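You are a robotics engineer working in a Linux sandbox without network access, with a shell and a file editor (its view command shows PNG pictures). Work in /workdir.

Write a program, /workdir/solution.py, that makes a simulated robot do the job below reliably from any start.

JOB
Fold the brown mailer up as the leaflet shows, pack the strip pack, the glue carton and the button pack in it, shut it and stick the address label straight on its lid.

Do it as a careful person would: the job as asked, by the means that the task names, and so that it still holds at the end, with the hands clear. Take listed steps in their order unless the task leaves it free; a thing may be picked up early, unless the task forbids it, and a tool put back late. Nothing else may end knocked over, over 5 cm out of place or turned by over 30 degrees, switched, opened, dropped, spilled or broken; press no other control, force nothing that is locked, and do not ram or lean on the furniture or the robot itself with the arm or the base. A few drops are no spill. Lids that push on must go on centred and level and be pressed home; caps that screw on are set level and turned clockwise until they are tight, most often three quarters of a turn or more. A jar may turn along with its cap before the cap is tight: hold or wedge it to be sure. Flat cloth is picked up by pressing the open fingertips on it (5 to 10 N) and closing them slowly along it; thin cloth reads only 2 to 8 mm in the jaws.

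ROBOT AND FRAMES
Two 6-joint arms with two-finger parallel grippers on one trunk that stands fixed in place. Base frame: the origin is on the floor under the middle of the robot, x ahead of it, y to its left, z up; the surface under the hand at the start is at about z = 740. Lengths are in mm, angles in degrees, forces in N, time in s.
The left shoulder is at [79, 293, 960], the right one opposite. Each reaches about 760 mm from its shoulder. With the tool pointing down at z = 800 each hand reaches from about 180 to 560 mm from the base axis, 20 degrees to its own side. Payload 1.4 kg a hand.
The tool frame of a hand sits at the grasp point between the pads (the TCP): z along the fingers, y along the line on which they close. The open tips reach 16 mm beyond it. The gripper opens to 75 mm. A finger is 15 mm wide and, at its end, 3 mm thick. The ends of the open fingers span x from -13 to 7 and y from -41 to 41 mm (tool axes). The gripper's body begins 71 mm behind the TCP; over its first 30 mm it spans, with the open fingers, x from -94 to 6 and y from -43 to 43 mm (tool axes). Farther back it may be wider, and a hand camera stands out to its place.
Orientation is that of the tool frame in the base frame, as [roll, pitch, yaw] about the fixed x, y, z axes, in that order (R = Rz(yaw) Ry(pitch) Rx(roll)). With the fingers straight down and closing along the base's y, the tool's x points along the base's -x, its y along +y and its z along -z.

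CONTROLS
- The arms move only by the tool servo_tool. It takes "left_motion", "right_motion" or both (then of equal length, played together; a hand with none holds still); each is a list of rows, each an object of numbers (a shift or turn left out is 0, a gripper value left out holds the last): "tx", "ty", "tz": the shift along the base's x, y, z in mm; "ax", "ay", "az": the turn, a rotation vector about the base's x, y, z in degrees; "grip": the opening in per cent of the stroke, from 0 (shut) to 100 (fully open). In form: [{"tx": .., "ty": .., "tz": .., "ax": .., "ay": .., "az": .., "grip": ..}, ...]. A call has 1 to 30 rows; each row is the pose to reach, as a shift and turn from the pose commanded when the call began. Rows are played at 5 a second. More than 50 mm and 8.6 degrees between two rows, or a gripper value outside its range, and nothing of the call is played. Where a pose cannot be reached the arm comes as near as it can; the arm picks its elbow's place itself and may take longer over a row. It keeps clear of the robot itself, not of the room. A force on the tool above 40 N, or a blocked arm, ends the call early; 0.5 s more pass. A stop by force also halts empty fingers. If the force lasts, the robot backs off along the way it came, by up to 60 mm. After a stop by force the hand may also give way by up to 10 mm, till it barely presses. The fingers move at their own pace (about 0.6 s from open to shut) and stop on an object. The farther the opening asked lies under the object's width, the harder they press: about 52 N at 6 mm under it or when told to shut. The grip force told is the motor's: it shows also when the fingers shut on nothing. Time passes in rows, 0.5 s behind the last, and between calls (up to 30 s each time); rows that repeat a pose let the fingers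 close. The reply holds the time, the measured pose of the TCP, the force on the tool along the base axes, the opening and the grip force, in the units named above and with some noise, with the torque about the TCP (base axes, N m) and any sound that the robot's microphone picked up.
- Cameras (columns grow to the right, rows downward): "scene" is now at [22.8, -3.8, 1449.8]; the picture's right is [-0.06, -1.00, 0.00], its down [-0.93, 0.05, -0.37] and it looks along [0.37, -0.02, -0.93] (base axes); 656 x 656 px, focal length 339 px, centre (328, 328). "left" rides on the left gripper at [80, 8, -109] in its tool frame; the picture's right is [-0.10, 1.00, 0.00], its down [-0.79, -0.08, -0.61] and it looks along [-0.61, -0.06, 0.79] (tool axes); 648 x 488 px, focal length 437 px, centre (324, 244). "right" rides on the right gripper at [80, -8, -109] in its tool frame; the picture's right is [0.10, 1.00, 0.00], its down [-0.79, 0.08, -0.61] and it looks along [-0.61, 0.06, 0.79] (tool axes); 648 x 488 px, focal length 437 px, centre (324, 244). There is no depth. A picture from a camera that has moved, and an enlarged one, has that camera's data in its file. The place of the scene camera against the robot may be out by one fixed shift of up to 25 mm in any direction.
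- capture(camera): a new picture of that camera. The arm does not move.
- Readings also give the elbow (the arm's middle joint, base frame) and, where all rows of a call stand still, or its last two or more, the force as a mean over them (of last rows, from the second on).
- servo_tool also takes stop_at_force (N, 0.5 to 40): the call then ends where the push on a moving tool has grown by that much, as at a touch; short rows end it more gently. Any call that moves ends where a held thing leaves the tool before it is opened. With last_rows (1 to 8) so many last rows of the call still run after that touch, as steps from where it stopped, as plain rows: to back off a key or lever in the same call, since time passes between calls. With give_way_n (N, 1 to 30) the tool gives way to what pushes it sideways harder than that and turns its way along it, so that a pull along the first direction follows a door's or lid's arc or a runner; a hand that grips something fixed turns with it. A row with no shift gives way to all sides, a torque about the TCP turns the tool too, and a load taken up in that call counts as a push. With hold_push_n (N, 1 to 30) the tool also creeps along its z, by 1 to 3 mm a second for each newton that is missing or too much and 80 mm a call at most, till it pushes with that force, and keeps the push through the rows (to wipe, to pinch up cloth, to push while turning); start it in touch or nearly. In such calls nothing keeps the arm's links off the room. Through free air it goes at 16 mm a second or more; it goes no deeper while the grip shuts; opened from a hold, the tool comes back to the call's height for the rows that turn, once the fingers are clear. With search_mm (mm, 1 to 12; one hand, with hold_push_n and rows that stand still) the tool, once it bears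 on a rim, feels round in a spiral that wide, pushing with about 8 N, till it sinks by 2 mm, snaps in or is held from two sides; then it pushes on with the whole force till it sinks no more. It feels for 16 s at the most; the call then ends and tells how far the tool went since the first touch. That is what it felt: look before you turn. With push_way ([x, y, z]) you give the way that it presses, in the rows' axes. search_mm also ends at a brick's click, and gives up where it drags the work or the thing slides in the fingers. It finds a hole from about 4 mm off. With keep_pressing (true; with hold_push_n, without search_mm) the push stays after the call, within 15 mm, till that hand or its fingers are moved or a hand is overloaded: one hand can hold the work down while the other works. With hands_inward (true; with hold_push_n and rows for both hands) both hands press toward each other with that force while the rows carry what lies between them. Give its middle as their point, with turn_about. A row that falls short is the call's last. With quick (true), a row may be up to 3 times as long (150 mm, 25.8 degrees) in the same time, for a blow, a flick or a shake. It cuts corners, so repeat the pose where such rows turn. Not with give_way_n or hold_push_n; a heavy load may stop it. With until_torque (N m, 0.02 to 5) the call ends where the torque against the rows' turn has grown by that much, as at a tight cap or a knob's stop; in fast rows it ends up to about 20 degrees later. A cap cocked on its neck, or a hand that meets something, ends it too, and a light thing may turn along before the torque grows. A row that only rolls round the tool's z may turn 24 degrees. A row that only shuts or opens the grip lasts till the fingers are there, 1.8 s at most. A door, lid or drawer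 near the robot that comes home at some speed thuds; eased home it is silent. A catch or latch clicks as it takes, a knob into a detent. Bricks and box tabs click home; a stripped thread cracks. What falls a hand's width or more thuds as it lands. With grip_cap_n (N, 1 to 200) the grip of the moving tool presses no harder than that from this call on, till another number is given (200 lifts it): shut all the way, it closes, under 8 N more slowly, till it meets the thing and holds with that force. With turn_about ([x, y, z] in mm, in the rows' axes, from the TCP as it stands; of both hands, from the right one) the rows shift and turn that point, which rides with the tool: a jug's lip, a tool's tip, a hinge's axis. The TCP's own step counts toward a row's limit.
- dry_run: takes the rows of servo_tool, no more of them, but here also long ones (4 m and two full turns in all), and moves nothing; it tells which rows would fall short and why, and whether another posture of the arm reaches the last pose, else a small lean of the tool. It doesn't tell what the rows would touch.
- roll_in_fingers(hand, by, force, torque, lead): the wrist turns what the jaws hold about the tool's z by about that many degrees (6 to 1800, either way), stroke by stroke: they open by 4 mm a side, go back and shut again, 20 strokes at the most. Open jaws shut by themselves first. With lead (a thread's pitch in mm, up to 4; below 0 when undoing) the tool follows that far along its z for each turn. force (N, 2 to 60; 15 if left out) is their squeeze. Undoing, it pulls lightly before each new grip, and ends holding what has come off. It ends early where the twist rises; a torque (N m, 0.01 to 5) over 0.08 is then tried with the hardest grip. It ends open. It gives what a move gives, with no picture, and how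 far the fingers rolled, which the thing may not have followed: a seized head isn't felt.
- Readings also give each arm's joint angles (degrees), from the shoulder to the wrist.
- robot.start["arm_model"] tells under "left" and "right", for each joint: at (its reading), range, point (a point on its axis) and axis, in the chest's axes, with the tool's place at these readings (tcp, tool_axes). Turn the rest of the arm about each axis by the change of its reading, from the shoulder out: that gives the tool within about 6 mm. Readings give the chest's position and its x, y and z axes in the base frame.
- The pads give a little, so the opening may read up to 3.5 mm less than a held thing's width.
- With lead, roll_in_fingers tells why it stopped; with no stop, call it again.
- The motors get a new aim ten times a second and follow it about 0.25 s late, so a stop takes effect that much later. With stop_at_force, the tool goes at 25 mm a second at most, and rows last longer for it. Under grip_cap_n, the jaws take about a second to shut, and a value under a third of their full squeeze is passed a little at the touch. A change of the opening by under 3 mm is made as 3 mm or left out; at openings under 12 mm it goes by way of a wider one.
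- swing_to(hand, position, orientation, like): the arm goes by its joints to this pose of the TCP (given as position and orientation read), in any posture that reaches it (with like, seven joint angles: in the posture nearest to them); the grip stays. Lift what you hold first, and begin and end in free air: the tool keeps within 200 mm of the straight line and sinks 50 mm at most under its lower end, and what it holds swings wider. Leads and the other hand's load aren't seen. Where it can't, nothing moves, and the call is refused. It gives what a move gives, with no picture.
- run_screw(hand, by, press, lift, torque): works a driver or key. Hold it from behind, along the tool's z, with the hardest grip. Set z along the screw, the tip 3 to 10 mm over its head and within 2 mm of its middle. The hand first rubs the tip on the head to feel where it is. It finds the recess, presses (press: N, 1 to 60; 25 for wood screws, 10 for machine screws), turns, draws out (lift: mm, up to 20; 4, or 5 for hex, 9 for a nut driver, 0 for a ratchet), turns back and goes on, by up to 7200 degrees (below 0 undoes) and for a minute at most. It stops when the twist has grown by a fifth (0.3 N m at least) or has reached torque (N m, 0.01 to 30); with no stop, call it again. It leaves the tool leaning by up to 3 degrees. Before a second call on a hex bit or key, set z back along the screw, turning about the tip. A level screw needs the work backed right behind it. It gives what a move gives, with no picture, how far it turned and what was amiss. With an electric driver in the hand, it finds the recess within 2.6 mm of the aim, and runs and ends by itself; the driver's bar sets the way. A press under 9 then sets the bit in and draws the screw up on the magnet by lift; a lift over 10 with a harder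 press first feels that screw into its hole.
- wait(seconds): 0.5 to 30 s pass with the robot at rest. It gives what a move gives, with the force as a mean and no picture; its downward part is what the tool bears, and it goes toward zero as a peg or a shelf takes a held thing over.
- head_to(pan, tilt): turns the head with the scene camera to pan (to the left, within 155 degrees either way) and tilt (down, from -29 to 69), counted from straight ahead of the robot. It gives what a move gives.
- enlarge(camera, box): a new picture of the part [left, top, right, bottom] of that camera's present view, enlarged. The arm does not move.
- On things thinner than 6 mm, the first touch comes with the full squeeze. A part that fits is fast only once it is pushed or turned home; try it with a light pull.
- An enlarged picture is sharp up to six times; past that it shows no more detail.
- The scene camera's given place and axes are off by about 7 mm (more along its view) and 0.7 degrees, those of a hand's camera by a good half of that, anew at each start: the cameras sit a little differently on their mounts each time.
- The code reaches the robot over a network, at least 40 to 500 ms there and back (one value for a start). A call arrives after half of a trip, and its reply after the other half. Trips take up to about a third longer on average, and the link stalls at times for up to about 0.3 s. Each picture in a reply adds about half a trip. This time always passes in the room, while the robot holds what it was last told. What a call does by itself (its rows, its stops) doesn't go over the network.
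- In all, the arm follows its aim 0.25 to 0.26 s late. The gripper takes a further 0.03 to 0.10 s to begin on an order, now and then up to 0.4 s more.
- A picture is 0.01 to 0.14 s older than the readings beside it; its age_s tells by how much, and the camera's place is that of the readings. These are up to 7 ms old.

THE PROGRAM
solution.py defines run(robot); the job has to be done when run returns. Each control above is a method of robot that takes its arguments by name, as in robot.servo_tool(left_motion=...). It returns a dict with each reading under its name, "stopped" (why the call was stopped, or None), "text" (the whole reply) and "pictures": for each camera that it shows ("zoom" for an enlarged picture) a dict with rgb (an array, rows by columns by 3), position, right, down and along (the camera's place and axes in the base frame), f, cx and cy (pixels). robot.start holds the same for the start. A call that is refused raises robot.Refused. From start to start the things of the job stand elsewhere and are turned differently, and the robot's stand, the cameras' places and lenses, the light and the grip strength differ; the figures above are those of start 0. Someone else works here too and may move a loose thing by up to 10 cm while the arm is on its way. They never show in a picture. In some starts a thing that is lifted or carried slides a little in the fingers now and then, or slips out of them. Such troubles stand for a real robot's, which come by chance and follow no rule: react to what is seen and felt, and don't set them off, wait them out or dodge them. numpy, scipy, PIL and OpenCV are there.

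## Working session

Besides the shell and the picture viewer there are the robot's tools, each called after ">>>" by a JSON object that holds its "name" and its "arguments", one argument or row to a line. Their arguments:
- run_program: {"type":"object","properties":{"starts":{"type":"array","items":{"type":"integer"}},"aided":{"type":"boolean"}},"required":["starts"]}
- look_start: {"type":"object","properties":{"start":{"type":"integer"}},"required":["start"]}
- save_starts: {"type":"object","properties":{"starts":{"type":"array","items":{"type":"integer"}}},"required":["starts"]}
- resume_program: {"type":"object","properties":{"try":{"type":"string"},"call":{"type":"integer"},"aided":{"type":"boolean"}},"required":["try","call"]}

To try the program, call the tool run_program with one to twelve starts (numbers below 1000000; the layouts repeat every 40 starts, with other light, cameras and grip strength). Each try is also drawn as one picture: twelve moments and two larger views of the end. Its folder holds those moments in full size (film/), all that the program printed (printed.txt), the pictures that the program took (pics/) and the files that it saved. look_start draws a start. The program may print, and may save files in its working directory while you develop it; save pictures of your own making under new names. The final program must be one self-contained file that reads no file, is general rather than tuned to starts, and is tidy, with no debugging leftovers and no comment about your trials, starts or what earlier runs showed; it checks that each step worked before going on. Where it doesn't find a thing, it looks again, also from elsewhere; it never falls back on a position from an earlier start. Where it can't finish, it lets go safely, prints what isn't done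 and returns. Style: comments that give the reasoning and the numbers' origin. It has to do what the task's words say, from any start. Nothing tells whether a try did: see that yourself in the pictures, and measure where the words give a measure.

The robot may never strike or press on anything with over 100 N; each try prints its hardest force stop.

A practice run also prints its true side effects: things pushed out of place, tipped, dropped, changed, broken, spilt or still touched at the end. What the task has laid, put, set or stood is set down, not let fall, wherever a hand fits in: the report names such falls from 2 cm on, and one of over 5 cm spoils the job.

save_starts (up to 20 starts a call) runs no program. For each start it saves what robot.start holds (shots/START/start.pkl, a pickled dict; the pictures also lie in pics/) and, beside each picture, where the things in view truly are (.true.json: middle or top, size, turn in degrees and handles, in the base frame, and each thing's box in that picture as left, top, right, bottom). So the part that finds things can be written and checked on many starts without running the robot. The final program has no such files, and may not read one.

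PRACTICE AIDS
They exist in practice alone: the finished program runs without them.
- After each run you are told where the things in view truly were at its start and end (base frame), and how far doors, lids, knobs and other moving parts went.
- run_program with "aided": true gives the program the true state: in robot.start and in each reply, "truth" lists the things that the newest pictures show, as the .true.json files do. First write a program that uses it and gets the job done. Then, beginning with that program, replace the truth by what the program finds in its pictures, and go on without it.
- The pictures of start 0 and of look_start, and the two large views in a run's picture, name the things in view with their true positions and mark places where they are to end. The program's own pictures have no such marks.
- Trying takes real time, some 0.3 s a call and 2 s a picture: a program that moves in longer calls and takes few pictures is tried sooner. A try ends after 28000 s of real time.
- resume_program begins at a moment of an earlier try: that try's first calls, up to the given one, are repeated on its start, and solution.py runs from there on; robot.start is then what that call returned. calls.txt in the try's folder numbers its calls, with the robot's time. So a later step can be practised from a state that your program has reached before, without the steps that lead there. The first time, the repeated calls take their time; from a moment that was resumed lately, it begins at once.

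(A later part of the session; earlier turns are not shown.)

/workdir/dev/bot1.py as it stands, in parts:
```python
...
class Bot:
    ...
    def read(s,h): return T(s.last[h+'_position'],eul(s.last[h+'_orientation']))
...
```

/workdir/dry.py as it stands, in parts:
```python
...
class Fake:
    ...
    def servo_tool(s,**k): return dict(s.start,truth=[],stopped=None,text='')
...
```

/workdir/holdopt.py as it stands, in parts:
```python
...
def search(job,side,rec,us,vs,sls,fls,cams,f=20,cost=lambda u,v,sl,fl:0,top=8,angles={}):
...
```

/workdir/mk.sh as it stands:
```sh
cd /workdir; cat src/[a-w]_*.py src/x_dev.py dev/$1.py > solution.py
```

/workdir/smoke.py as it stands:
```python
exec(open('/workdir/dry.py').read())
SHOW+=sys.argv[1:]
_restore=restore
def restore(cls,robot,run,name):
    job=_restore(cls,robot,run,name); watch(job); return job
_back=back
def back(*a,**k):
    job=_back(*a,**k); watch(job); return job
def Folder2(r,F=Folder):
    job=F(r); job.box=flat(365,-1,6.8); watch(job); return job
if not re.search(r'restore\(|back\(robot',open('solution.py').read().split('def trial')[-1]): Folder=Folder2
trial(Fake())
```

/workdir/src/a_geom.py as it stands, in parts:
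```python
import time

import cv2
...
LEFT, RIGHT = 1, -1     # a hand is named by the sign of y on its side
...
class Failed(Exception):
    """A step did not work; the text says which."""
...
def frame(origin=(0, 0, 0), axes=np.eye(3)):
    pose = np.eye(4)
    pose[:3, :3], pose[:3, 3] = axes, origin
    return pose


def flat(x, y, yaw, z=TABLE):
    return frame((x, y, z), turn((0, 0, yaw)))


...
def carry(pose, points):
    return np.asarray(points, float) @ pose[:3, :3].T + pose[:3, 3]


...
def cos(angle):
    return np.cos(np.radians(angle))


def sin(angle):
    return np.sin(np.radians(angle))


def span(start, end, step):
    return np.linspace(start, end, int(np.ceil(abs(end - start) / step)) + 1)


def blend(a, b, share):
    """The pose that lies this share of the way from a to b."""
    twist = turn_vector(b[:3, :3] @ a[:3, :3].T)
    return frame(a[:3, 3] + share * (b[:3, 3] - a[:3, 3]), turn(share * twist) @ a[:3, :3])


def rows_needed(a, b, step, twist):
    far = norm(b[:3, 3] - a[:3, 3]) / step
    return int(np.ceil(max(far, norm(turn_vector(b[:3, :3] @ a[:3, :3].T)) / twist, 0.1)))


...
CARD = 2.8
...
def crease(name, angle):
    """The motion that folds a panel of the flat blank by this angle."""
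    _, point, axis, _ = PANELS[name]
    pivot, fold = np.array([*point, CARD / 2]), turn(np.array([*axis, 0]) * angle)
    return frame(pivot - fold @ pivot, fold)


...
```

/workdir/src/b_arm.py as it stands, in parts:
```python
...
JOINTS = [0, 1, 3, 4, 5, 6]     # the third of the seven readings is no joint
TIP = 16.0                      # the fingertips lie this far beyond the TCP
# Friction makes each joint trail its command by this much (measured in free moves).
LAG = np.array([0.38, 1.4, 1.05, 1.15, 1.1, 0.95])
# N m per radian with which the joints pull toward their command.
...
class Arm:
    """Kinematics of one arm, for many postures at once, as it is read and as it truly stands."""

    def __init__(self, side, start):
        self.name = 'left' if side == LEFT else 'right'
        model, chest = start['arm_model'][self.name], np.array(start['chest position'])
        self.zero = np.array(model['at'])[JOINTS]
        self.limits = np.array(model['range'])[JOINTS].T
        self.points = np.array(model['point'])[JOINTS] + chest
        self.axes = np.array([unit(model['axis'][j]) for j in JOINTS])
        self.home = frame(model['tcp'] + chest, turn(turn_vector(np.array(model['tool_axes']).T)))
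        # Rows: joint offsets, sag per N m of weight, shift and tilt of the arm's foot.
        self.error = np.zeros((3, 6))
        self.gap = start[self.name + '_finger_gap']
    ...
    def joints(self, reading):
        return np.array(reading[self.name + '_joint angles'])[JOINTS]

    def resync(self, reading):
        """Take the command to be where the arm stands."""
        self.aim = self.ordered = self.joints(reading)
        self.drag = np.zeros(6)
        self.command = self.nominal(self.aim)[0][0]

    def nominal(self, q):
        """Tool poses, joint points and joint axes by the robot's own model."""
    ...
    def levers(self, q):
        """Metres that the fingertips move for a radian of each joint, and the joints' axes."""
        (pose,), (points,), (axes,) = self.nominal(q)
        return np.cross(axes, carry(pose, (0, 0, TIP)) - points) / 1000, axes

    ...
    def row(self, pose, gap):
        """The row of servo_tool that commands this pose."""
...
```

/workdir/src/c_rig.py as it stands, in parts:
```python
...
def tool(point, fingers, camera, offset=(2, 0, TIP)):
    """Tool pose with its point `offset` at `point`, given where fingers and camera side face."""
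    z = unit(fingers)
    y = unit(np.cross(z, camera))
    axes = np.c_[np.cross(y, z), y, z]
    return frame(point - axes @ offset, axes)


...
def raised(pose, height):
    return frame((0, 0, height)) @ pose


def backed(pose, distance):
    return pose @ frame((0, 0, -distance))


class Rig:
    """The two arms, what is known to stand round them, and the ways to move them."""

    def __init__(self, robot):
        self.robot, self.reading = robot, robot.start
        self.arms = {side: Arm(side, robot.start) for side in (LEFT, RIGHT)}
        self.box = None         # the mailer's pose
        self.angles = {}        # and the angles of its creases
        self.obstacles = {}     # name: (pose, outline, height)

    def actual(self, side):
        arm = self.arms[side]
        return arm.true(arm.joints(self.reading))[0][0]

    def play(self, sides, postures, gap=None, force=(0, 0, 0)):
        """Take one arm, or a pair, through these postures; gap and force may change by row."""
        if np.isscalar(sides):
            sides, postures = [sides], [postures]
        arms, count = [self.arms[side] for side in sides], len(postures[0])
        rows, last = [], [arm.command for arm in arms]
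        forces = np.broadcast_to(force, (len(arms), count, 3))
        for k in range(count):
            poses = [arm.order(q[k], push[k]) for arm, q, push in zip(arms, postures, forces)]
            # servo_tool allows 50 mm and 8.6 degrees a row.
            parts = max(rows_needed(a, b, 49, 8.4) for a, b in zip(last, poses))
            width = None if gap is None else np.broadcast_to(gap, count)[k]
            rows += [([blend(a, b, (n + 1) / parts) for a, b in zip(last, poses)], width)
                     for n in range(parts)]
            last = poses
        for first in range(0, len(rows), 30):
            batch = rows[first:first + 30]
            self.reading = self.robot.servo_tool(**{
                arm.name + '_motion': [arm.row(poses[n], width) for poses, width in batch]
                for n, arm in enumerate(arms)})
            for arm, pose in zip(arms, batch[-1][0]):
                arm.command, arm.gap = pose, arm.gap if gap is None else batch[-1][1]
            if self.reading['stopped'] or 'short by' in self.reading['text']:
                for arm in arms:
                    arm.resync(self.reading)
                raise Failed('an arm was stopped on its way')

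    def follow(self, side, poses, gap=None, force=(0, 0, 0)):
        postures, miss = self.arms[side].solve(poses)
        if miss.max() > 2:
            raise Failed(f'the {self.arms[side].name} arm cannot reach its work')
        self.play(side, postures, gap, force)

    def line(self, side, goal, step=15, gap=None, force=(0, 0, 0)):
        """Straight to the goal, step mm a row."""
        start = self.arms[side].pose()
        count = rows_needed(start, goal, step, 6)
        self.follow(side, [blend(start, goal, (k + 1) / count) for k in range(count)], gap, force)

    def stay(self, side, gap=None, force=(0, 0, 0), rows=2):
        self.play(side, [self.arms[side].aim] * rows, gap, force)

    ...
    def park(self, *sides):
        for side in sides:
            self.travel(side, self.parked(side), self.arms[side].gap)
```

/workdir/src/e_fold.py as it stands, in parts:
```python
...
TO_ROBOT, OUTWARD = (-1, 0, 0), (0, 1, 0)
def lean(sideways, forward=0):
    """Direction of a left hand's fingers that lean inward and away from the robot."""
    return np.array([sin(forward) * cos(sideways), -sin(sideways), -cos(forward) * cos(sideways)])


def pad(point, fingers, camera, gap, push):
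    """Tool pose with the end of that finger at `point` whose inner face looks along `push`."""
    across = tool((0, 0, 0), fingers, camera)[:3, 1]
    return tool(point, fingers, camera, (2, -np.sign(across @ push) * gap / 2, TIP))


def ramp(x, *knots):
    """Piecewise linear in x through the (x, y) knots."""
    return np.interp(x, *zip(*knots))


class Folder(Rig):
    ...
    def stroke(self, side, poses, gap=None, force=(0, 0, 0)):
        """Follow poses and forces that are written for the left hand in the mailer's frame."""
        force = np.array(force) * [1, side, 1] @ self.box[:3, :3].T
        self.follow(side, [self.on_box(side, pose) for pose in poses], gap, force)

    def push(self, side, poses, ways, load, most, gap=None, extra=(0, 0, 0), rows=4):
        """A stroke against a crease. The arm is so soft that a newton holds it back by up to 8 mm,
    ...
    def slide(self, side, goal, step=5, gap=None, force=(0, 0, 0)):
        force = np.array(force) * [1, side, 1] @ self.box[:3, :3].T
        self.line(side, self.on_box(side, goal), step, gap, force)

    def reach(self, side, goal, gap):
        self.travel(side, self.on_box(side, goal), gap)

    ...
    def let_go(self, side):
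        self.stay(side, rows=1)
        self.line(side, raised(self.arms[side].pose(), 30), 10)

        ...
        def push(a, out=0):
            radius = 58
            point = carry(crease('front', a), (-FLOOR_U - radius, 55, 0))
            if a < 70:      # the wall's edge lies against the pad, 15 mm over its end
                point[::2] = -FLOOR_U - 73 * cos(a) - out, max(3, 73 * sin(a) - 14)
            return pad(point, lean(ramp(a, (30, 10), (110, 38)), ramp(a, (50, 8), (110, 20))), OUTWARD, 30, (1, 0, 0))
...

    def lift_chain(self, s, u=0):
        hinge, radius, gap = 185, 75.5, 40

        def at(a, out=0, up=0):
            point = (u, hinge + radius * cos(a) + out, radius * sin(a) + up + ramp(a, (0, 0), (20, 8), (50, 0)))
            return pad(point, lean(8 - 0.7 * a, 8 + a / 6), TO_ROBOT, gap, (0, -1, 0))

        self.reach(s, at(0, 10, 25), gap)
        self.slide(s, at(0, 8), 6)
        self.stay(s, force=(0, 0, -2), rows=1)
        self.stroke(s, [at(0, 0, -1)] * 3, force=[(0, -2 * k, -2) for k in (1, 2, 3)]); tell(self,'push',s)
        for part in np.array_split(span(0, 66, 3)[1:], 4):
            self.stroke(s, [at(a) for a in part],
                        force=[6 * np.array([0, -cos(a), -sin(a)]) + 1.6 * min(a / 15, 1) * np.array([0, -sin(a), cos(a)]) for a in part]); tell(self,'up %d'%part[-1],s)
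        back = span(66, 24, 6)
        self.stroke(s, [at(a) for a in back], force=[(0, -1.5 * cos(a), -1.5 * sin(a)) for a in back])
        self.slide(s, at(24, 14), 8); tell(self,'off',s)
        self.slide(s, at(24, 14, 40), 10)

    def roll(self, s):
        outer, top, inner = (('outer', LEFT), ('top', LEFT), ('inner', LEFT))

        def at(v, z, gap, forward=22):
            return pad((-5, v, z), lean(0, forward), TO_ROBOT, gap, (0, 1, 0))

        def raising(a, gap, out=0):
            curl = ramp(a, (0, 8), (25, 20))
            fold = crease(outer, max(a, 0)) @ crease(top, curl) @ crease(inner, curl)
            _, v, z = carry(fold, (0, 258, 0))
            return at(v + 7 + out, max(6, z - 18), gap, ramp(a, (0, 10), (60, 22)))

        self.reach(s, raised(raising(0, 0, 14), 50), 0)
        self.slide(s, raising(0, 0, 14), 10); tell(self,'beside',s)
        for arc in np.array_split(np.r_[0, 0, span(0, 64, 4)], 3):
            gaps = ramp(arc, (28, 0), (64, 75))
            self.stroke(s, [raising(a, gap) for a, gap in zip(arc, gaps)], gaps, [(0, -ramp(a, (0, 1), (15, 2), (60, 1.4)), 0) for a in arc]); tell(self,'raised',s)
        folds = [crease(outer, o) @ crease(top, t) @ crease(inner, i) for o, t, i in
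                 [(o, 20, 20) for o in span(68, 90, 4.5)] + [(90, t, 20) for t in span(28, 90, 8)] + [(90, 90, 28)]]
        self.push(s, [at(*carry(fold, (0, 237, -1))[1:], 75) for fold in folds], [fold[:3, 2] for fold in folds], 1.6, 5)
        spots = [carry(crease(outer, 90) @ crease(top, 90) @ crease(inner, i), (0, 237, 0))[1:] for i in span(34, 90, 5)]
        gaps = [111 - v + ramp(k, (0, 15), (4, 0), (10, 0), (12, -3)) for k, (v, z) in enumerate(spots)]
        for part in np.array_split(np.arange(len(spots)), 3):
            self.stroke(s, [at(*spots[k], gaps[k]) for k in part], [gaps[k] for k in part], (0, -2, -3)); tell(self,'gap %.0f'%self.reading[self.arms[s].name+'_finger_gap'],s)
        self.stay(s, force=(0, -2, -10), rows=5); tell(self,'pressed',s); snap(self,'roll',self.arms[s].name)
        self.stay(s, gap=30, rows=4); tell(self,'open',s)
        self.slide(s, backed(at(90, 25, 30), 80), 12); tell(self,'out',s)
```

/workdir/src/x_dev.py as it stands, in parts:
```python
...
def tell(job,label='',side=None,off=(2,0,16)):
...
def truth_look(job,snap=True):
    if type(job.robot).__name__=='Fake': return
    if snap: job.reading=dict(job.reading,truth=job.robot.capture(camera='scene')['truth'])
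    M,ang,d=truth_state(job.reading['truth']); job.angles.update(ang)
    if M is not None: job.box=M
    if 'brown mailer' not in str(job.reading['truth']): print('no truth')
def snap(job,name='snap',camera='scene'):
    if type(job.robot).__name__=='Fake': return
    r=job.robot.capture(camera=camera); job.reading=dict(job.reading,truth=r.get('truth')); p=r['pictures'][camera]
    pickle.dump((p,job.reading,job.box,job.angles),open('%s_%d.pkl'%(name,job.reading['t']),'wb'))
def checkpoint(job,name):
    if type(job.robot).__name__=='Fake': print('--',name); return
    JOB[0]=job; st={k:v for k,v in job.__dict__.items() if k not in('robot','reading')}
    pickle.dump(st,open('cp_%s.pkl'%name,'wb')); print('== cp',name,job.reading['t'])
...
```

```bash
cd /workdir && python3 - <<'E'
s=open('src/c_rig.py').read()
old=s[s.index("        for first in range(0, len(rows), 30):"):s.index("    def follow(")]
new='''        while rows:
            batch = rows[:30]
            self.reading = self.robot.servo_tool(**{
                arm.name + '_motion': [arm.row(poses[n], width) for poses, width in batch]
                for n, arm in enumerate(arms)})
            why = self.reading['stopped'] or ''
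            # Card that slides between the jaws counts as a lost load and ends the call: go on.
            slipped = re.search(r'row (\\d+).*left the tool', why)
            if slipped:
                batch = batch[:max(int(slipped[1]) - 1, 1)]
            for arm, pose in zip(arms, batch[-1][0]):
                arm.command = arm.nominal(arm.joints(self.reading))[0][0] if slipped else pose
                arm.gap = arm.gap if gap is None else batch[-1][1]
            rows = rows[len(batch):]
            if slipped:
                last = rows[0] if rows else batch[-1]
                parts = max(rows_needed(arm.command, b, 49, 8.4) for arm, b in zip(arms, last[0]))
                rows[:1] = [([blend(arm.command, b, (n + 1) / parts) for arm, b in zip(arms, last[0])],
                             last[1]) for n in range(parts)]
            elif why or 'short by' in self.reading['text']:
                for arm in arms:
                    arm.resync(self.reading)
                raise Failed('an arm was stopped on its way')

'''
open('src/c_rig.py','w').write(s.replace(old,new))
s=open('src/a_geom.py').read()
open('src/a_geom.py','w').write(s.replace("import time\n","import re\nimport time\n",1))
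E
cat > dev/f1.py <<'E'
def trial(robot):
    job=back(robot,'044',503.0); s=1
    def at(u,z,gap,forward,v=109.7): return pad((u,v-gap,z),lean(0,forward),TO_ROBOT,gap,(0,1,0))
    tell(job,'start',s)
    job.slide(s,at(25,34,24,40),6,force=(2,0,0)); tell(job,'leaned',s)
    job.stroke(s,[at(25,34,g,40) for g in (18,13,10,10)],[18,13,10,10]); tell(job,'gap %.1f'%job.reading['left_finger_gap'],s); snap(job,'a','left')
    for z in (28,22,16,10):
        job.slide(s,at(25,z,10,40),2,force=(0,0,-3)); tell(job,'z%d'%z,s)
    for f in (8,14,20,25):
        job.stay(s,force=(0,0,-f),rows=3); tell(job,'f%d %s'%(f,job.reading['left_force']),s)
    snap(job,'b','left')
    job.stay(s,rows=2); job.stay(s,gap=30,rows=4); tell(job,'open',s)
    job.slide(s, backed(at(25, 20, 30,40), 100), 12); tell(job,'out',s)
E
sh mk.sh f1; python3 smoke.py lid tuck back | grep -v 'Lout\|Linn'
```

```text
(no output)
```

>>> {"name": "resume_program", "arguments": {
  "try": "044_start36",
  "call": 234,
  "aided": true
}}

```text
start 36: the program ran to its end; ended at 528 s after 17 calls; force stops 0; side effects: none; picture: runs/046_start36/film.png
truly, at the start (base frame, mm): brown mailer middle [365.0, -1.0, 741.0], turned -83.0 degrees; strip pack middle [617.0, 342.0, 757.0], turned -90.0 degrees; brown mailer inside top [369.0, 0.0, 743.0], turned -83.0 degrees; glue carton middle [542.0, 343.0, 757.0], turned -90.0 degrees; button pack middle [467.0, 343.0, 757.0], turned -90.0 degrees; address label middle [374.0, -343.0, 815.0], turned -82.0 degrees; brown mailer right front ear middle [280.0, -147.0, 741.0], turned to -0.0 degrees (shut 90.0, open 0.0); brown mailer right outer wall middle [382.0, -145.0, 741.0], turned to 0.0 degrees (shut 90.0, open 0.0);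 brown mailer front wall middle [263.0, -13.0, 741.0], turned to 0.0 degrees (shut 90.0, open 0.0); brown mailer right wall top middle [387.0, -184.0, 741.0], turned to 0.0 degrees (shut 90.0, open 0.0); brown mailer right inner wall middle [391.0, -223.0, 741.0], turned to 0.0 degrees (shut 90.0, open 0.0); brown mailer right back ear middle [482.0, -123.0, 741.0], turned to 0.0 degrees (shut 90.0, open 0.0); brown mailer back wall middle [467.0, 11.0, 741.0], turned to -0.0 degrees (shut 90.0, open 0.0); brown mailer left front ear middle [248.0, 121.0, 741.0], turned to -0.0 degrees (shut 90.0, open 0.0); label feeder middle [406.0, -338.0, 777.0], turned -82.0 degrees; brown mailer left outer wall middle [348.0, 143.0, 741.0], turned to 0.0 degrees (shut 90.0, open 0.0)
truly, at the end (base frame, mm): brown mailer middle [415.0, 8.0, 741.0], turned -99.0 degrees; strip pack middle [617.0, 342.0, 757.0], turned -90.0 degrees; brown mailer inside top [419.0, 7.0, 743.0], turned -99.0 degrees; glue carton middle [542.0, 342.0, 757.0], turned -90.0 degrees; address label middle [374.0, -343.0, 815.0], turned -82.0 degrees; brown mailer right front ear middle [361.0, -92.0, 778.0], turned to 86.5 degrees (shut 90.0, open 0.0); brown mailer left wall top middle [432.0, 112.0, 815.0], turned to 82.5 degrees (shut 90.0, open 0.0); brown mailer front wall middle [348.0, 18.0, 778.0], turned to 87.7 degrees (shut 90.0, open 0.0); brown mailer left front ear middle [394.0, 117.0, 778.0], turned to 89.6 degrees (shut 90.0, open 0.0); brown mailer left inner wall middle [431.0, 108.0, 779.0], turned to 96.9 degrees (shut 90.0, open 0.0); brown mailer right back ear middle [436.0, -104.0, 778.0], turned to 85.1 degrees (shut 90.0, open 0.0); brown mailer left outer wall middle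 [432.0, 115.0, 778.0], turned to 89.7 degrees (shut 90.0, open 0.0); brown mailer right outer wall middle [393.0, -136.0, 741.0], turned to 0.0 degrees (shut 90.0, open 0.0); brown mailer back wall middle [482.0, -3.0, 778.0], turned to 87.8 degrees (shut 90.0, open 0.0); brown mailer left back ear middle [469.0, 106.0, 778.0], turned to 89.6 degrees (shut 90.0, open 0.0); brown mailer left lid wing middle [506.0, 119.0, 880.0], turned to -0.3 degrees (shut 90.0, open 0.0)
truly, parts that move: brown mailer right front ear turns from 90 (shut) to 0 (open) degrees: -0 at the start, -0 to 86.6 on the way, 86.5 at the end; brown mailer right outer wall turns from 90 (shut) to 0 (open) degrees: 0 at the start, 0 to 0 on the way, 0 at the end; brown mailer front wall turns from 90 (shut) to 0 (open) degrees: 0 at the start, 0 to 87.7 on the way, 87.7 at the end; brown mailer right wall top turns from 90 (shut) to 0 (open) degrees: 0 at the start, 0 to 0 on the way, 0 at the end; brown mailer right inner wall turns from 90 (shut) to 0 (open) degrees: 0 at the start, 0 to 0 on the way, 0 at the end; brown mailer right back ear turns from 90 (shut) to 0 (open) degrees: 0 at the start, 0 to 85.1 on the way, 85.1 at the end; brown mailer back wall turns from 90 (shut) to 0 (open) degrees: -0 at the start, -0 to 87.8 on the way, 87.8 at the end; brown mailer left front ear turns from 90 (shut) to 0 (open) degrees: -0 at the start, -0 to 90 on the way, 89.6 at the end
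503 start [-2.8 -2.8  1.2] box[412.2   7.2  -6.7   0. ] Linn=128 Lout=90 Lfe=90 Ltop=31 Lbe=90 Rfe=87 front=83 Rbe=85 back=84
505 leaned [-16.9  -0.1  -8.1] Ltop=35
508 gap 10.0 [-11.    0.   -6.9] box[413.4   6.6  -7.2   0. ] Linn=120 Ltop=58
511 z28 [-10.5   0.2  -6.9]
513 z22 [-9.8 -0.  -4.3] Ltop=59
514 z16 [-9.7 -0.   1.1]
516 z10 [-9.7 -0.   6.6] Linn=116 Ltop=63
517 f8 [-6.4, 0.9, 24.1] [-10.1  -0.1   5.8] Linn=113 Ltop=67
518 f14 [-3.4, -0.3, 28.4] [-14.    2.1   0. ] Linn=109 Ltop=71
520 f20 [-3.7, 0.2, 30.7] [-17.1   3.5  -2.4] Linn=106 Ltop=74
  !! 521.1 heard: click, click
521 f25 [-3.3, -0.9, 30.0] [-17.1   3.5  -3. ] Linn=100 Ltop=80
525 open [-1.6 -6.   6.9] box[415.2   7.8  -9.    0. ] Linn=97 Ltop=82 front=88 back=88
528 out [ 2.2 -0.8  0.3]
```

```bash
cd /workdir && python3 - <<'E'
s=open('src/b_arm.py').read()
s=s.replace('''as it is read and as it truly stands."""

''','''as it is read and as it truly stands."""

    contact = (0, 0, TIP)       # the point of the hand that pushes

''')
s=s.replace("carry(pose, (0, 0, TIP)) - points","carry(pose, self.contact) - points")
s=s.replace("TIP = 16.0                      # the fingertips lie this far beyond the TCP\n","TIP = 16.0                      # the fingertips lie this far beyond the TCP\nPALM = (6, 0, -71)              # the edge of the gripper's body between the fingers\n")
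open('src/b_arm.py','w').write(s)
s=open('src/c_rig.py').read()
s=s.replace("            why = self.reading['stopped'] or ''\n","            self.clicks += self.reading['text'].count('click')\n            why = self.reading['stopped'] or ''\n")
s=s.replace('''the ways to move them."""

''','''the ways to move them."""

    clicks = 0      # heard so far

''')
open('src/c_rig.py','w').write(s)
s=open('src/e_fold.py').read()
s=s[:s.index("    def roll(self, s):")]+'''    def roll(self, s):
        outer, top, inner = (('outer', LEFT), ('top', LEFT), ('inner', LEFT))
        arm = self.arms[s]

        def at(v, z, gap, forward):
            return pad((ramp(forward, (22, -5), (44, 22)), v, z), lean(0, forward), TO_ROBOT, gap, (0, 1, 0))

        def raising(a, gap, out=0):
            curl = ramp(a, (0, 8), (25, 20))
            fold = crease(outer, max(a, 0)) @ crease(top, curl) @ crease(inner, curl)
            _, v, z = carry(fold, (0, 258, 0))
            return at(v + 7 + out, max(6, z - 18), gap, ramp(a, (0, 10), (60, 30)))

        self.reach(s, raised(raising(0, 0, 14), 50), 0)
        self.slide(s, raising(0, 0, 14), 10); tell(self,'beside',s)
        for arc in np.array_split(np.r_[0, 0, span(0, 64, 4)], 3):
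            gaps = ramp(arc, (28, 0), (64, 75))
            self.stroke(s, [raising(a, gap) for a, gap in zip(arc, gaps)], gaps, [(0, -ramp(a, (0, 1), (15, 2), (60, 1.4)), 0) for a in arc]); tell(self,'raised',s)
        folds = [crease(outer, o) @ crease(top, t) @ crease(inner, i) for o, t, i in
                 [(o, 20, 20) for o in span(68, 90, 4.5)] + [(90, t, 20) for t in span(28, 90, 8)] + [(90, 90, 28)]]
        leans = np.linspace(31, 44, len(folds))
        self.push(s, [at(*carry(fold, (0, 237, -1))[1:], 75, a) for fold, a in zip(folds, leans)], [fold[:3, 2] for fold in folds], 1.6, 5)
        spots = [carry(crease(outer, 90) @ crease(top, 90) @ crease(inner, i), (0, 237, 0))[1:] for i in span(34, 90, 5)]
        gaps = [110 - v + ramp(k, (0, 15), (4, 0)) for k, (v, z) in enumerate(spots)]
        for part in np.array_split(np.arange(len(spots)), 2):
            self.stroke(s, [at(*spots[k], gaps[k], 44) for k in part], [gaps[k] for k in part], (0, -1, -3)); tell(self,'gap %.1f'%self.reading[arm.name+'_finger_gap'],s)
        arm.contact, heard = PALM, self.clicks
        self.slide(s, at(100, 16, 10, 44), 3, force=(0, 0, -3)); tell(self,'down',s)
        for force in (10, 16, 22, 28):
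            self.stay(s, force=(0, 0, -force), rows=3); tell(self,'f%d %s'%(force,self.reading[arm.name+'_force']),s)
            if self.clicks >= heard + 2:
                break
        self.stay(s, rows=2)
        del arm.contact
        self.stay(s, gap=30, rows=3); tell(self,'open',s)
        self.slide(s, backed(at(90, 20, 30, 44), 100), 14); tell(self,'out',s)

    def shift(self, s, goal):
        """Take the mailer by its finished side wall, slide it to the goal and hold it down there."""
        grip = tool((-5, 105, 45), lean(0, 22), TO_ROBOT)
        self.reach(s, backed(grip, 55), 34)
        self.slide(s, grip, 12)
        self.stay(s, gap=0, rows=4); tell(self,'gripped %.1f'%self.reading[self.arms[s].name+'_finger_gap'],s)
        self.box = goal
        self.slide(s, grip, 12); tell(self,'shifted',s)
        self.stay(s, force=(0, 0, -18)); tell(self,'held',s)
'''
open('src/e_fold.py','w').write(s)
E
cat > dev/f1.py <<'E'
def trial(robot):
    job=back(robot,'044',482.7)
    job.roll(1); job.let_go(-1); job.park(-1); truth_look(job); tell(job,'left done')
    job.shift(1,flat(412,100,-3)); truth_look(job); checkpoint(job,'shifted')
    job.lift_chain(-1,0); checkpoint(job,'lifted')
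    if job.angles['top',-1]<4 and type(robot).__name__!='Fake': return
    job.roll(-1); job.stay(1,rows=1); job.stay(1,gap=34,rows=3); job.line(1,backed(job.arms[1].pose(),60)); job.park(1,-1); truth_look(job); tell(job,'end')
E
sh mk.sh f1; python3 smoke.py lid tuck back | grep -v 'floor'
```

```text
706 L 6   {'Lbe': '-3@0'}
708 L 4   {'Lfe': '-6@3', 'Lbe': '-3@3'}
710 L 3   {'Lfe': '-6@0', 'Lbe': '-3@0'}
710 L 3   {'Lfe': '-6@0', 'Lbe': '-3@0'}
710 L 3   {'Lfe': '-6@0', 'Lbe': '-3@0'}
710 L 3   {'Lfe': '-6@0', 'Lbe': '-3@0'}
713 L 2   {'Lfe': '-6@0', 'Lbe': '-3@0'}
715 L 3   {'Lfe': '-4@0'}
-- shifted
674 R 6   {'lid': '3@5', 'tuck': '6@5', 'Rwin': '0@5'}
674 R 5   {'lid': '-5@2', 'tuck': '-5@2', 'Rwin': '-4@2'}
674 R 5   {'lid': '-2@0', 'tuck': '-1@0', 'Rwin': '-1@0'}
677 R 8   {'lid': '-5@4', 'tuck': '-4@3', 'Rwin': '-3@3'}
-- lifted
706 R 6   {'Rbe': '-1@0'}
708 R 4   {'Rfe': '-2@3', 'Rbe': '-1@3'}
710 R 3   {'Rfe': '-2@0', 'Rbe': '-1@0'}
710 R 3   {'Rfe': '-2@0', 'Rbe': '-1@0'}
710 R 3   {'Rfe': '-2@0', 'Rbe': '-1@0'}
710 R 3   {'Rfe': '-2@0', 'Rbe': '-1@0'}
713 R 2   {'Rfe': '-2@0', 'Rbe': '-1@0'}
715 R 3   {'Rfe': '-2@0'}
```

```bash
cd /workdir && sed -i 's/flat(412,100,-3)/flat(412,75,-3)/; s/lift_chain(-1,0)/lift_chain(-1,-30)/' dev/f1.py && sh mk.sh f1; python3 smoke.py lid tuck back | grep -v 'floor\|be'
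```

```text
715 L 3   {'Lfe': '-4@0'}
-- shifted
-- lifted
715 R 3   {'Rfe': '-2@0'}
```

>>> {"name": "resume_program", "arguments": {
  "try": "044_start36",
  "call": 223,
  "aided": true
}}

```text
start 36: the program ran to its end; ended at 611 s after 67 calls; force stops 0; side effects: none; picture: runs/047_start36/film.png
truly, at the start (base frame, mm): brown mailer middle [365.0, -1.0, 741.0], turned -83.0 degrees; strip pack middle [617.0, 342.0, 757.0], turned -90.0 degrees; brown mailer inside top [369.0, 0.0, 743.0], turned -83.0 degrees; glue carton middle [542.0, 343.0, 757.0], turned -90.0 degrees; button pack middle [467.0, 343.0, 757.0], turned -90.0 degrees; address label middle [374.0, -343.0, 815.0], turned -82.0 degrees; brown mailer right front ear middle [280.0, -147.0, 741.0], turned to -0.0 degrees (shut 90.0, open 0.0); brown mailer right outer wall middle [382.0, -145.0, 741.0], turned to 0.0 degrees (shut 90.0, open 0.0); brown mailer front wall middle [263.0, -13.0, 741.0], turned to 0.0 degrees (shut 90.0, open 0.0); brown mailer right wall top middle [387.0, -184.0, 741.0], turned to 0.0 degrees (shut 90.0, open 0.0); brown mailer right inner wall middle [391.0, -223.0, 741.0], turned to 0.0 degrees (shut 90.0, open 0.0); brown mailer right back ear middle [482.0, -123.0, 741.0], turned to 0.0 degrees (shut 90.0, open 0.0); brown mailer back wall middle [467.0, 11.0, 741.0], turned to -0.0 degrees (shut 90.0, open 0.0); brown mailer left front ear middle [248.0, 121.0, 741.0], turned to -0.0 degrees (shut 90.0, open 0.0); label feeder middle [406.0, -338.0, 777.0], turned -82.0 degrees; brown mailer left outer wall middle [348.0, 143.0, 741.0], turned to 0.0 degrees (shut 90.0, open 0.0)
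truly, at the end (base frame, mm): brown mailer middle [386.0, 73.0, 741.0], turned -101.0 degrees; strip pack middle [617.0, 342.0, 757.0], turned -90.0 degrees; brown mailer inside top [390.0, 72.0, 743.0], turned -101.0 degrees; glue carton middle [542.0, 343.0, 757.0], turned -90.0 degrees; button pack middle [467.0, 343.0, 757.0], turned -90.0 degrees; address label middle [374.0, -343.0, 815.0], turned -82.0 degrees; label feeder middle [406.0, -338.0, 777.0], turned -82.0 degrees; brown mailer left inner wall middle [426.0, 289.0, 764.0], turned to 17.0 degrees (shut 90.0, open 0.0); brown mailer left front ear middle [364.0, 188.0, 781.0], turned to 82.8 degrees (shut 90.0, open 0.0); brown mailer left wall top middle [420.0, 255.0, 747.0], turned to 6.2 degrees (shut 90.0, open 0.0); brown mailer left outer wall middle [412.0, 215.0, 744.0], turned to 3.9 degrees (shut 90.0, open 0.0); brown mailer left lid wing middle [498.0, 179.0, 878.0], turned to -0.3 degrees (shut 90.0, open 0.0); brown mailer left back ear middle [449.0, 174.0, 781.0], turned to 77.8 degrees (shut 90.0, open 0.0); brown mailer right inner wall middle [345.0, -146.0, 753.0], turned to 4.9 degrees (shut 90.0, open 0.0); order picking board middle [542.0, 343.0, 744.0], turned -90.0 degrees; brown mailer front wall middle [315.0, 86.0, 777.0], turned to 81.6 degrees (shut 90.0, open 0.0)
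truly, parts that move: brown mailer right front ear turns from 90 (shut) to 0 (open) degrees: -0 at the start, -0 to 87.2 on the way, 71.6 at the end; brown mailer right outer wall turns from 90 (shut) to 0 (open) degrees: 0 at the start, -0.1 to 7.4 on the way, 0 at the end; brown mailer front wall turns from 90 (shut) to 0 (open) degrees: 0 at the start, 0 to 92 on the way, 81.6 at the end; brown mailer right wall top turns from 90 (shut) to 0 (open) degrees: 0 at the start, 0 to 34.2 on the way, 11.3 at the end; brown mailer right inner wall turns from 90 (shut) to 0 (open) degrees: 0 at the start, 0 to 20.4 on the way, 4.9 at the end; brown mailer right back ear turns from 90 (shut) to 0 (open) degrees: 0 at the start, 0 to 85.2 on the way, 68.3 at the end; brown mailer back wall turns from 90 (shut) to 0 (open) degrees: -0 at the start, -0 to 85.8 on the way, 80.3 at the end; brown mailer left front ear turns from 90 (shut) to 0 (open) degrees: -0 at the start, -0 to 91 on the way, 82.8 at the end
487 beside [-3.9  0.5  2.9] box[412.2   7.4  -6.6   0. ] Linn=15 Rfe=87 front=82 Rbe=85 Ltop=6 back=86
489 raised [-4.8 -0.9 -2.4] Linn=26 Ltop=13 Lout=4 Lfe=80
491 raised [-4.7  1.6 -3.8] Linn=43 Ltop=24 Lout=19
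493 raised [-1.5 -4.7 -2.3] Lbe=83 Linn=17 Ltop=6
494 load 0.3 [-4.7 -6.6 -3.1] Lout=2
496 load 0.2 [-3.4  2.9 -2.5]
498 load 0.0 [-6.   3.1 -3.9]
499 load 0.0 [-4.6  3.8 -3.7]
502 gap 33.2 [-15.6   0.9 -15. ] Lfe=86 Lbe=87
504 gap 10.0 [-12.7  -4.9 -11.1] Lbe=92 Lfe=91 front=84
505 down [-3.7 -3.  -2.3] Lbe=91 Lfe=89 front=90 back=84
507 f10 [2.1, -1.7, 10.5] [-0.7 -1.8 -2.9] front=92
508 f16 [-0.9, -1.0, 16.8] [-1.8 -1.6 -3.7]
510 f22 [-1.5, -0.1, 23.3] [-5.8 -0.3 -6.3]
511 f28 [-0.8, 0.6, 24.1] [-7.6  0.3 -9.4]
514 open [ 1.1 -3.6 -1. ] Lbe=83 Lfe=80
516 out [3.4 1.1 3.9] front=83 Lfe=78
528 left done 
536 gripped 1.9 [ 0.1 -0.4  0.2] Lfe=90
538 shifted [ 1.2 -6.6  0.7] box[390.   55.8 -15.    0. ] Lfe=78 front=81 back=81
539 held [-0.8 -4.5 -0.6]
== cp shifted 539.1
548 push [ 4.2  5.1 -0.5] box[389.2  61.9 -13.4   0. ] Lfe=80 front=83
550 up 18 [12.9 21.4  3.6] box[385.4  78.4  -9.9   0. ] Lfe=87 Rinn=7 Lout=4 Rtop=8 Rout=6 front=87
552 up 36 [12.  16.2 -2.7] Rinn=11 Rtop=12
553 up 51 [ 9.7  8.2 -5.3] box[384.3  78.7 -10.4   0. ] Rinn=14 Rtop=15
555 up 66 [ 8.1  7.6 -6.9] Rinn=20 Rtop=34 Rout=-0
559 off [-0.8  3.3 -1. ] Lbe=81 Rinn=5 Rtop=11
== cp lifted 560.7
564 beside [-3.7 -2.5 -0.9] Lfe=85
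567 raised [ 4.5 13.8  7.3]
569 raised [ 4.  12.1  4.1]
571 raised [ 2.5 11.9  1.8]
572 load 0.0 [-0.9  9.5 -2.3]
574 load 0.0 [-0.2 -0.6 -3.5]
575 load 0.0 [-1.5 -1.5 -1.1]
577 load 0.0 [-1.8 -3.4 -1.9]
579 gap 32.7 [-2.2 -4.8 -7.3] Lbe=79
581 gap 9.5 [ -7.6  -1.3 -10.6] Rbe=67 Rfe=71
583 down [-7.3 -0.9 -3.8]
584 f10 [-2.2, 1.5, 14.9] [-9.4 -0.3 -6.2] Rfe=73
586 f16 [-1.4, 1.9, 19.2] [-10.1  -0.7  -7.3] Lfe=83
587 f22 [-2.1, 2.8, 24.2] [-12.8  -3.7 -10.4]
589 f28 [-1.9, 4.5, 26.8] [-14.9  -5.  -14.2]
592 open [-2.  -1.5 -3.4] Lbe=78
594 out [ 2.4  2.8 -0.1]
610 end  box[385.7  72.7 -10.7   0. ] front=82
```

```bash
cd /workdir && python3 - <<'E'
s=open('src/e_fold.py').read()
a=s.index("    def roll(self, s):"); b=s.index("        arm.contact, heard = PALM")
s=s[:a]+'''    def roll(self, s):
        arm = self.arms[s]

        def at(v, z, gap, forward, sideways=0):
            point = (ramp(forward, (22, -5), (44, 22)), v, z)
            return pad(point, lean(sideways, forward), TO_ROBOT, gap, (0, 1, 0))

        # v and z of the inner fingertip, gap, forward and sideways lean, force along v and z
        way = np.array([(276, 6, 0, 10, 0, 0, 0), (262, 6, 0, 10, 0, -0.5, 0), (256, 14, 0, 11, 0, -1, 0),
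                        (246, 35, 0, 14, 5, -1.5, 0.5), (219, 56, 0, 18, 15, -2, 0.5),
                        (188, 68, 10, 22, 25, -2, 0), (155, 86, 40, 27, 25, -2, 0),
                        (122, 100, 75, 32, 15, -2, -1), (92, 103, 75, 38, 5, -1.5, -2),
                        (68, 92, 75, 42, 0, -1.5, -3), (59, 75, 75, 44, 0, -1.5, -3),
                        (62, 55, 62, 44, 0, -1, -3), (72, 40, 42, 44, 0, -1, -3),
                        (86, 29, 24, 44, 0, -1, -3), (100, 25, 10, 44, 0, 0, -3)])
        self.reach(s, raised(at(*way[0, :5]), 50), 0)
        self.slide(s, at(*way[0, :5]), 10); tell(self,'beside',s)
        rows = np.vstack([np.linspace(a, b, 5)[1:] for a, b in zip(way, way[1:])])
        for part in np.array_split(rows, 7):
            self.stroke(s, [at(*row[:5]) for row in part], part[:, 2], np.c_[0 * part[:, 0], part[:, 5:]]); tell(self,'v%d'%part[-1,0],s)
'''+s[b:]
open('src/e_fold.py','w').write(s)
E
cat > dev/f1.py <<'E'
def trial(robot):
    job=back(robot,'044',482.7); fake=type(robot).__name__=='Fake'
    job.roll(1)
    if job.clicks<2 and not fake: return
    job.let_go(-1); job.park(-1); truth_look(job); tell(job,'left done')
    job.shift(1,flat(412,75,-3)); truth_look(job); checkpoint(job,'shifted')
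    job.lift_chain(-1,-30); checkpoint(job,'lifted')
    if job.angles['top',-1]<4 and not fake: return
    job.roll(-1); job.stay(1,rows=1); job.stay(1,gap=34,rows=3); job.line(1,backed(job.arms[1].pose(),60)); job.park(1,-1); truth_look(job); tell(job,'end')
E
sh mk.sh f1; python3 smoke.py lid tuck back | grep -v 'floor\|be'
```

```text
700 L 8   {'Linn': '-1@7'}
700 L 8   {'Linn': '-1@1'}
709 L 3   {'Lfe': '-4@0'}
-- shifted
-- lifted
709 R 3   {'Rfe': '-2@0'}
```

>>> {"name": "resume_program", "arguments": {
  "try": "044_start36",
  "call": 223,
  "aided": true
}}

```text
start 36: the program ran to its end; ended at 518 s after 18 calls; force stops 0; side effects: ml box is still touched; ml box left inner is still touched; picture: runs/048_start36/film.png
truly, at the start (base frame, mm): brown mailer middle [365.0, -1.0, 741.0], turned -83.0 degrees; strip pack middle [617.0, 342.0, 757.0], turned -90.0 degrees; brown mailer inside top [369.0, 0.0, 743.0], turned -83.0 degrees; glue carton middle [542.0, 343.0, 757.0], turned -90.0 degrees; button pack middle [467.0, 343.0, 757.0], turned -90.0 degrees; address label middle [374.0, -343.0, 815.0], turned -82.0 degrees; brown mailer right front ear middle [280.0, -147.0, 741.0], turned to -0.0 degrees (shut 90.0, open 0.0); brown mailer right outer wall middle [382.0, -145.0, 741.0], turned to 0.0 degrees (shut 90.0, open 0.0); brown mailer front wall middle [263.0, -13.0, 741.0], turned to 0.0 degrees (shut 90.0, open 0.0); brown mailer right wall top middle [387.0, -184.0, 741.0], turned to 0.0 degrees (shut 90.0, open 0.0); brown mailer right inner wall middle [391.0, -223.0, 741.0], turned to 0.0 degrees (shut 90.0, open 0.0); brown mailer right back ear middle [482.0, -123.0, 741.0], turned to 0.0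 degrees (shut 90.0, open 0.0); brown mailer back wall middle [467.0, 11.0, 741.0], turned to -0.0 degrees (shut 90.0, open 0.0); brown mailer left front ear middle [248.0, 121.0, 741.0], turned to -0.0 degrees (shut 90.0, open 0.0); label feeder middle [406.0, -338.0, 777.0], turned -82.0 degrees; brown mailer left outer wall middle [348.0, 143.0, 741.0], turned to 0.0 degrees (shut 90.0, open 0.0)
truly, at the end (base frame, mm): brown mailer middle [398.0, 8.0, 741.0], turned -87.0 degrees; strip pack middle [616.0, 342.0, 757.0], turned -90.0 degrees; brown mailer inside top [402.0, 9.0, 743.0], turned -87.0 degrees; glue carton middle [541.0, 341.0, 757.0], turned -90.0 degrees; button pack middle [467.0, 341.0, 757.0], turned -90.0 degrees; address label middle [374.0, -343.0, 815.0], turned -82.0 degrees; brown mailer left inner wall middle [392.0, 129.0, 818.0], turned to 68.6 degrees (shut 90.0, open 0.0); brown mailer left wall top middle [390.0, 162.0, 802.0], turned to 39.9 degrees (shut 90.0, open 0.0); brown mailer front wall middle [326.0, 5.0, 777.0], turned to 81.6 degrees (shut 90.0, open 0.0); brown mailer left front ear middle [351.0, 114.0, 781.0], turned to 85.4 degrees (shut 90.0, open 0.0); brown mailer right front ear middle [361.0, -100.0, 781.0], turned to 86.6 degrees (shut 90.0, open 0.0); brown mailer left outer wall middle [392.0, 140.0, 770.0], turned to 51.1 degrees (shut 90.0, open 0.0); brown mailer left back ear middle [434.0, 119.0, 780.0], turned to 82.9 degrees (shut 90.0, open 0.0); brown mailer right back ear middle [444.0, -97.0, 780.0], turned to 84.9 degrees (shut 90.0, open 0.0); brown mailer back wall middle [469.0, 12.0, 778.0], turned to 82.6 degrees (shut 90.0, open 0.0); brown mailer right outer wall middle [405.0, -136.0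, 742.0], turned to 0.0 degrees (shut 90.0, open 0.0)
truly, parts that move: brown mailer right front ear turns from 90 (shut) to 0 (open) degrees: -0 at the start, -0 to 87 on the way, 86.6 at the end; brown mailer right outer wall turns from 90 (shut) to 0 (open) degrees: 0 at the start, 0 to 0 on the way, 0 at the end; brown mailer front wall turns from 90 (shut) to 0 (open) degrees: 0 at the start, 0 to 85.6 on the way, 81.6 at the end; brown mailer right wall top turns from 90 (shut) to 0 (open) degrees: 0 at the start, 0 to 0.3 on the way, 0.3 at the end; brown mailer right inner wall turns from 90 (shut) to 0 (open) degrees: 0 at the start, 0 to 0 on the way, 0 at the end; brown mailer right back ear turns from 90 (shut) to 0 (open) degrees: 0 at the start, 0 to 85.1 on the way, 84.9 at the end; brown mailer back wall turns from 90 (shut) to 0 (open) degrees: -0 at the start, -0 to 85.8 on the way, 82.6 at the end; brown mailer left front ear turns from 90 (shut) to 0 (open) degrees: -0 at the start, -0 to 111.9 on the way, 85.4 at the end
486 beside [-3.5  0.8  2.6] box[412.2   7.4  -6.6   0. ] Linn=15 Rfe=87 front=82 Rbe=85 Ltop=6 back=86
489 v256 [-1.4  1.8 -4.3]
491 v219 [-0.5  0.1 -0.1] Linn=38 Ltop=19 Lout=5 Lfe=80 Lbe=83
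494 v155 [-6.3  0.2 -3.4] Linn=73 Ltop=25 Lout=22
496 v92 [-14.9  -6.5  -9.7] Linn=78 Ltop=23 Lout=62 Lfe=84 Lbe=85
499 v59 [-15.4 -10.3 -11.6] Linn=91 Ltop=21 Lout=86 Lfe=112 Lbe=89 front=86 back=83
501 v72 [-5.5 -4.1 -5.7] Linn=123 Lout=89 Lfe=89 front=83
505 v100 [-3.6  0.7  1.4] Linn=120 Ltop=60
507 down [-2.3  0.3  6.7]
508 f10 [-9.0, 0.7, 23.7] [-3.4  0.5  5.4] Linn=117 Ltop=63
509 f16 [-4.7, -1.1, 28.0] [-4.6  2.3  1.8] Linn=114 Ltop=66
511 f22 [-5.1, -0.3, 31.6] [-8.4  4.1 -1.7] Linn=112 Ltop=68
512 f28 [-3.6, -1.0, 34.3] [-9.3  3.7 -2.3] Linn=109 Ltop=71
515 open [ 1.5 -6.8  8.1] Linn=96 Ltop=64
518 out [ 2.9 -0.4  0.8] box[397.8   8.4   2.7   0. ] Linn=69 Ltop=40 Lfe=86 Lout=51 Lbe=83
```

```bash
cd /workdir && python3 - <<'E'
s=open('src/e_fold.py').read()
a=s.index("    def lift_chain(self, s, u=0):"); b=s.index("    def roll(self, s):")
s=s[:a]+'''    def lift_chain(self, s, u=0):
        hinge, radius, gap = 183, 77.5, 40

        def at(a, out=0, up=0):
            point = (u, hinge + radius * cos(a) + out, radius * sin(a) + up + ramp(a, (0, 0), (20, 3), (45, -3), (70, -10)))
            return pad(point, lean(ramp(a, (0, 8), (40, -10), (70, 0)), ramp(a, (0, 8), (70, 20))), TO_ROBOT, gap, (0, -1, 0))

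        def pinch(outer, top, width=0, depth=35):
            grip = pad((u, 258 - depth, (CARD - width) / 2), (sin(20), -cos(20), 0), TO_ROBOT, width, (0, 0, 1))
            return crease(('outer', LEFT), outer) @ crease(('top', LEFT), top) @ grip

        self.reach(s, at(0, 10, 25), gap)
        self.slide(s, at(0, 8), 6)
        self.stay(s, force=(0, 0, -2), rows=1)
        self.stroke(s, [at(0, 0, -1)] * 3, force=[(0, -1.7 * k, -2) for k in (1, 2, 3)]); tell(self,'push',s)
        for part in np.array_split(span(0, 72, 3)[1:], 4):
            self.stroke(s, [at(a) for a in part],
                        force=[ramp(a, (12, 5), (28, 3.3), (50, 3), (70, 1)) * np.array([0, -cos(a), -sin(a)])
                               + 1.8 * min(a / 25, 1) * np.array([0, -sin(a), cos(a)]) for a in part]); tell(self,'up %d'%part[-1],s)
        shares = np.linspace(0, 1, 9)[1:]
        widths = ramp(shares, (0.4, gap), (1, 0))
        self.stroke(s, [pinch(0, 74 + 10 * k, width, ramp(k, (0, 12), (0.6, 35))) @ frame((0, 0, 0)) for k, width in zip(shares, widths)], widths, (0, -1.5, 0))
        self.stay(s, gap=0); tell(self,'pinched %.1f'%self.reading[self.arms[s].name+'_finger_gap'],s)
        for part in np.array_split(span(0, 94, 5)[1:], 3):
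            self.stroke(s, [pinch(o, 84 - 0.7 * o) for o in part], force=[(0, -2.5 * sin(o), 2.5 * cos(o)) for o in part]); tell(self,'outer %d'%part[-1],s)
        self.stroke(s, [pinch(o, 35) for o in span(80, 50, 6)]); tell(self,'eased',s)
        self.stay(s, gap=30, rows=3); tell(self,'open',s)
        self.slide(s, pinch(50, 35, depth=-20), 14); tell(self,'off',s)

'''+s[b:]
s=s.replace("grip = pad((u, 258 - depth, (CARD - width) / 2), (sin(20), -cos(20), 0), TO_ROBOT, width, (0, 0, 1))","grip = pad((u, 258 - depth, 0), (sin(20), -cos(20), 0), TO_ROBOT, max(width, CARD), (0, 0, 1))").replace(" @ frame((0, 0, 0)) for k"," for k")
a=s.index("        way = np.array([(276"); b=s.index("                        (68, 92, 75")
s=s[:a]+'''        way = np.array([(195, 88, 30, 25, 20, 0, 0), (160, 92, 55, 27, 20, -1, 0),
                        (122, 100, 75, 32, 15, -2, -1), (92, 103, 75, 38, 5, -1.5, -2),
'''+s[b:]
s=s.replace("np.array_split(rows, 7)","np.array_split(rows, 6)")
open('src/e_fold.py','w').write(s)
E
cat > dev/f1.py <<'E'
def trial(robot):
    job=back(robot,'041',462.4); fake=type(robot).__name__=='Fake'; snap(job)
    job.lift_chain(1,-38); checkpoint(job,'lifted')
    if job.angles['outer',1]<20 and not fake: return
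    if fake: job.angles.update({('outer',1):46,('top',1):35,('inner',1):5})
    job.roll(1)
E
sh mk.sh f1; python3 smoke.py lid tuck back | grep -v 'floor\|be'
```

```text
-- lifted
708 L 6   {'Linn': '-5@2'}
708 L 6   {'Linn': '-8@1'}
717 L 3   {'Lfe': '-5@0', 'Lout': '-1@0'}
```

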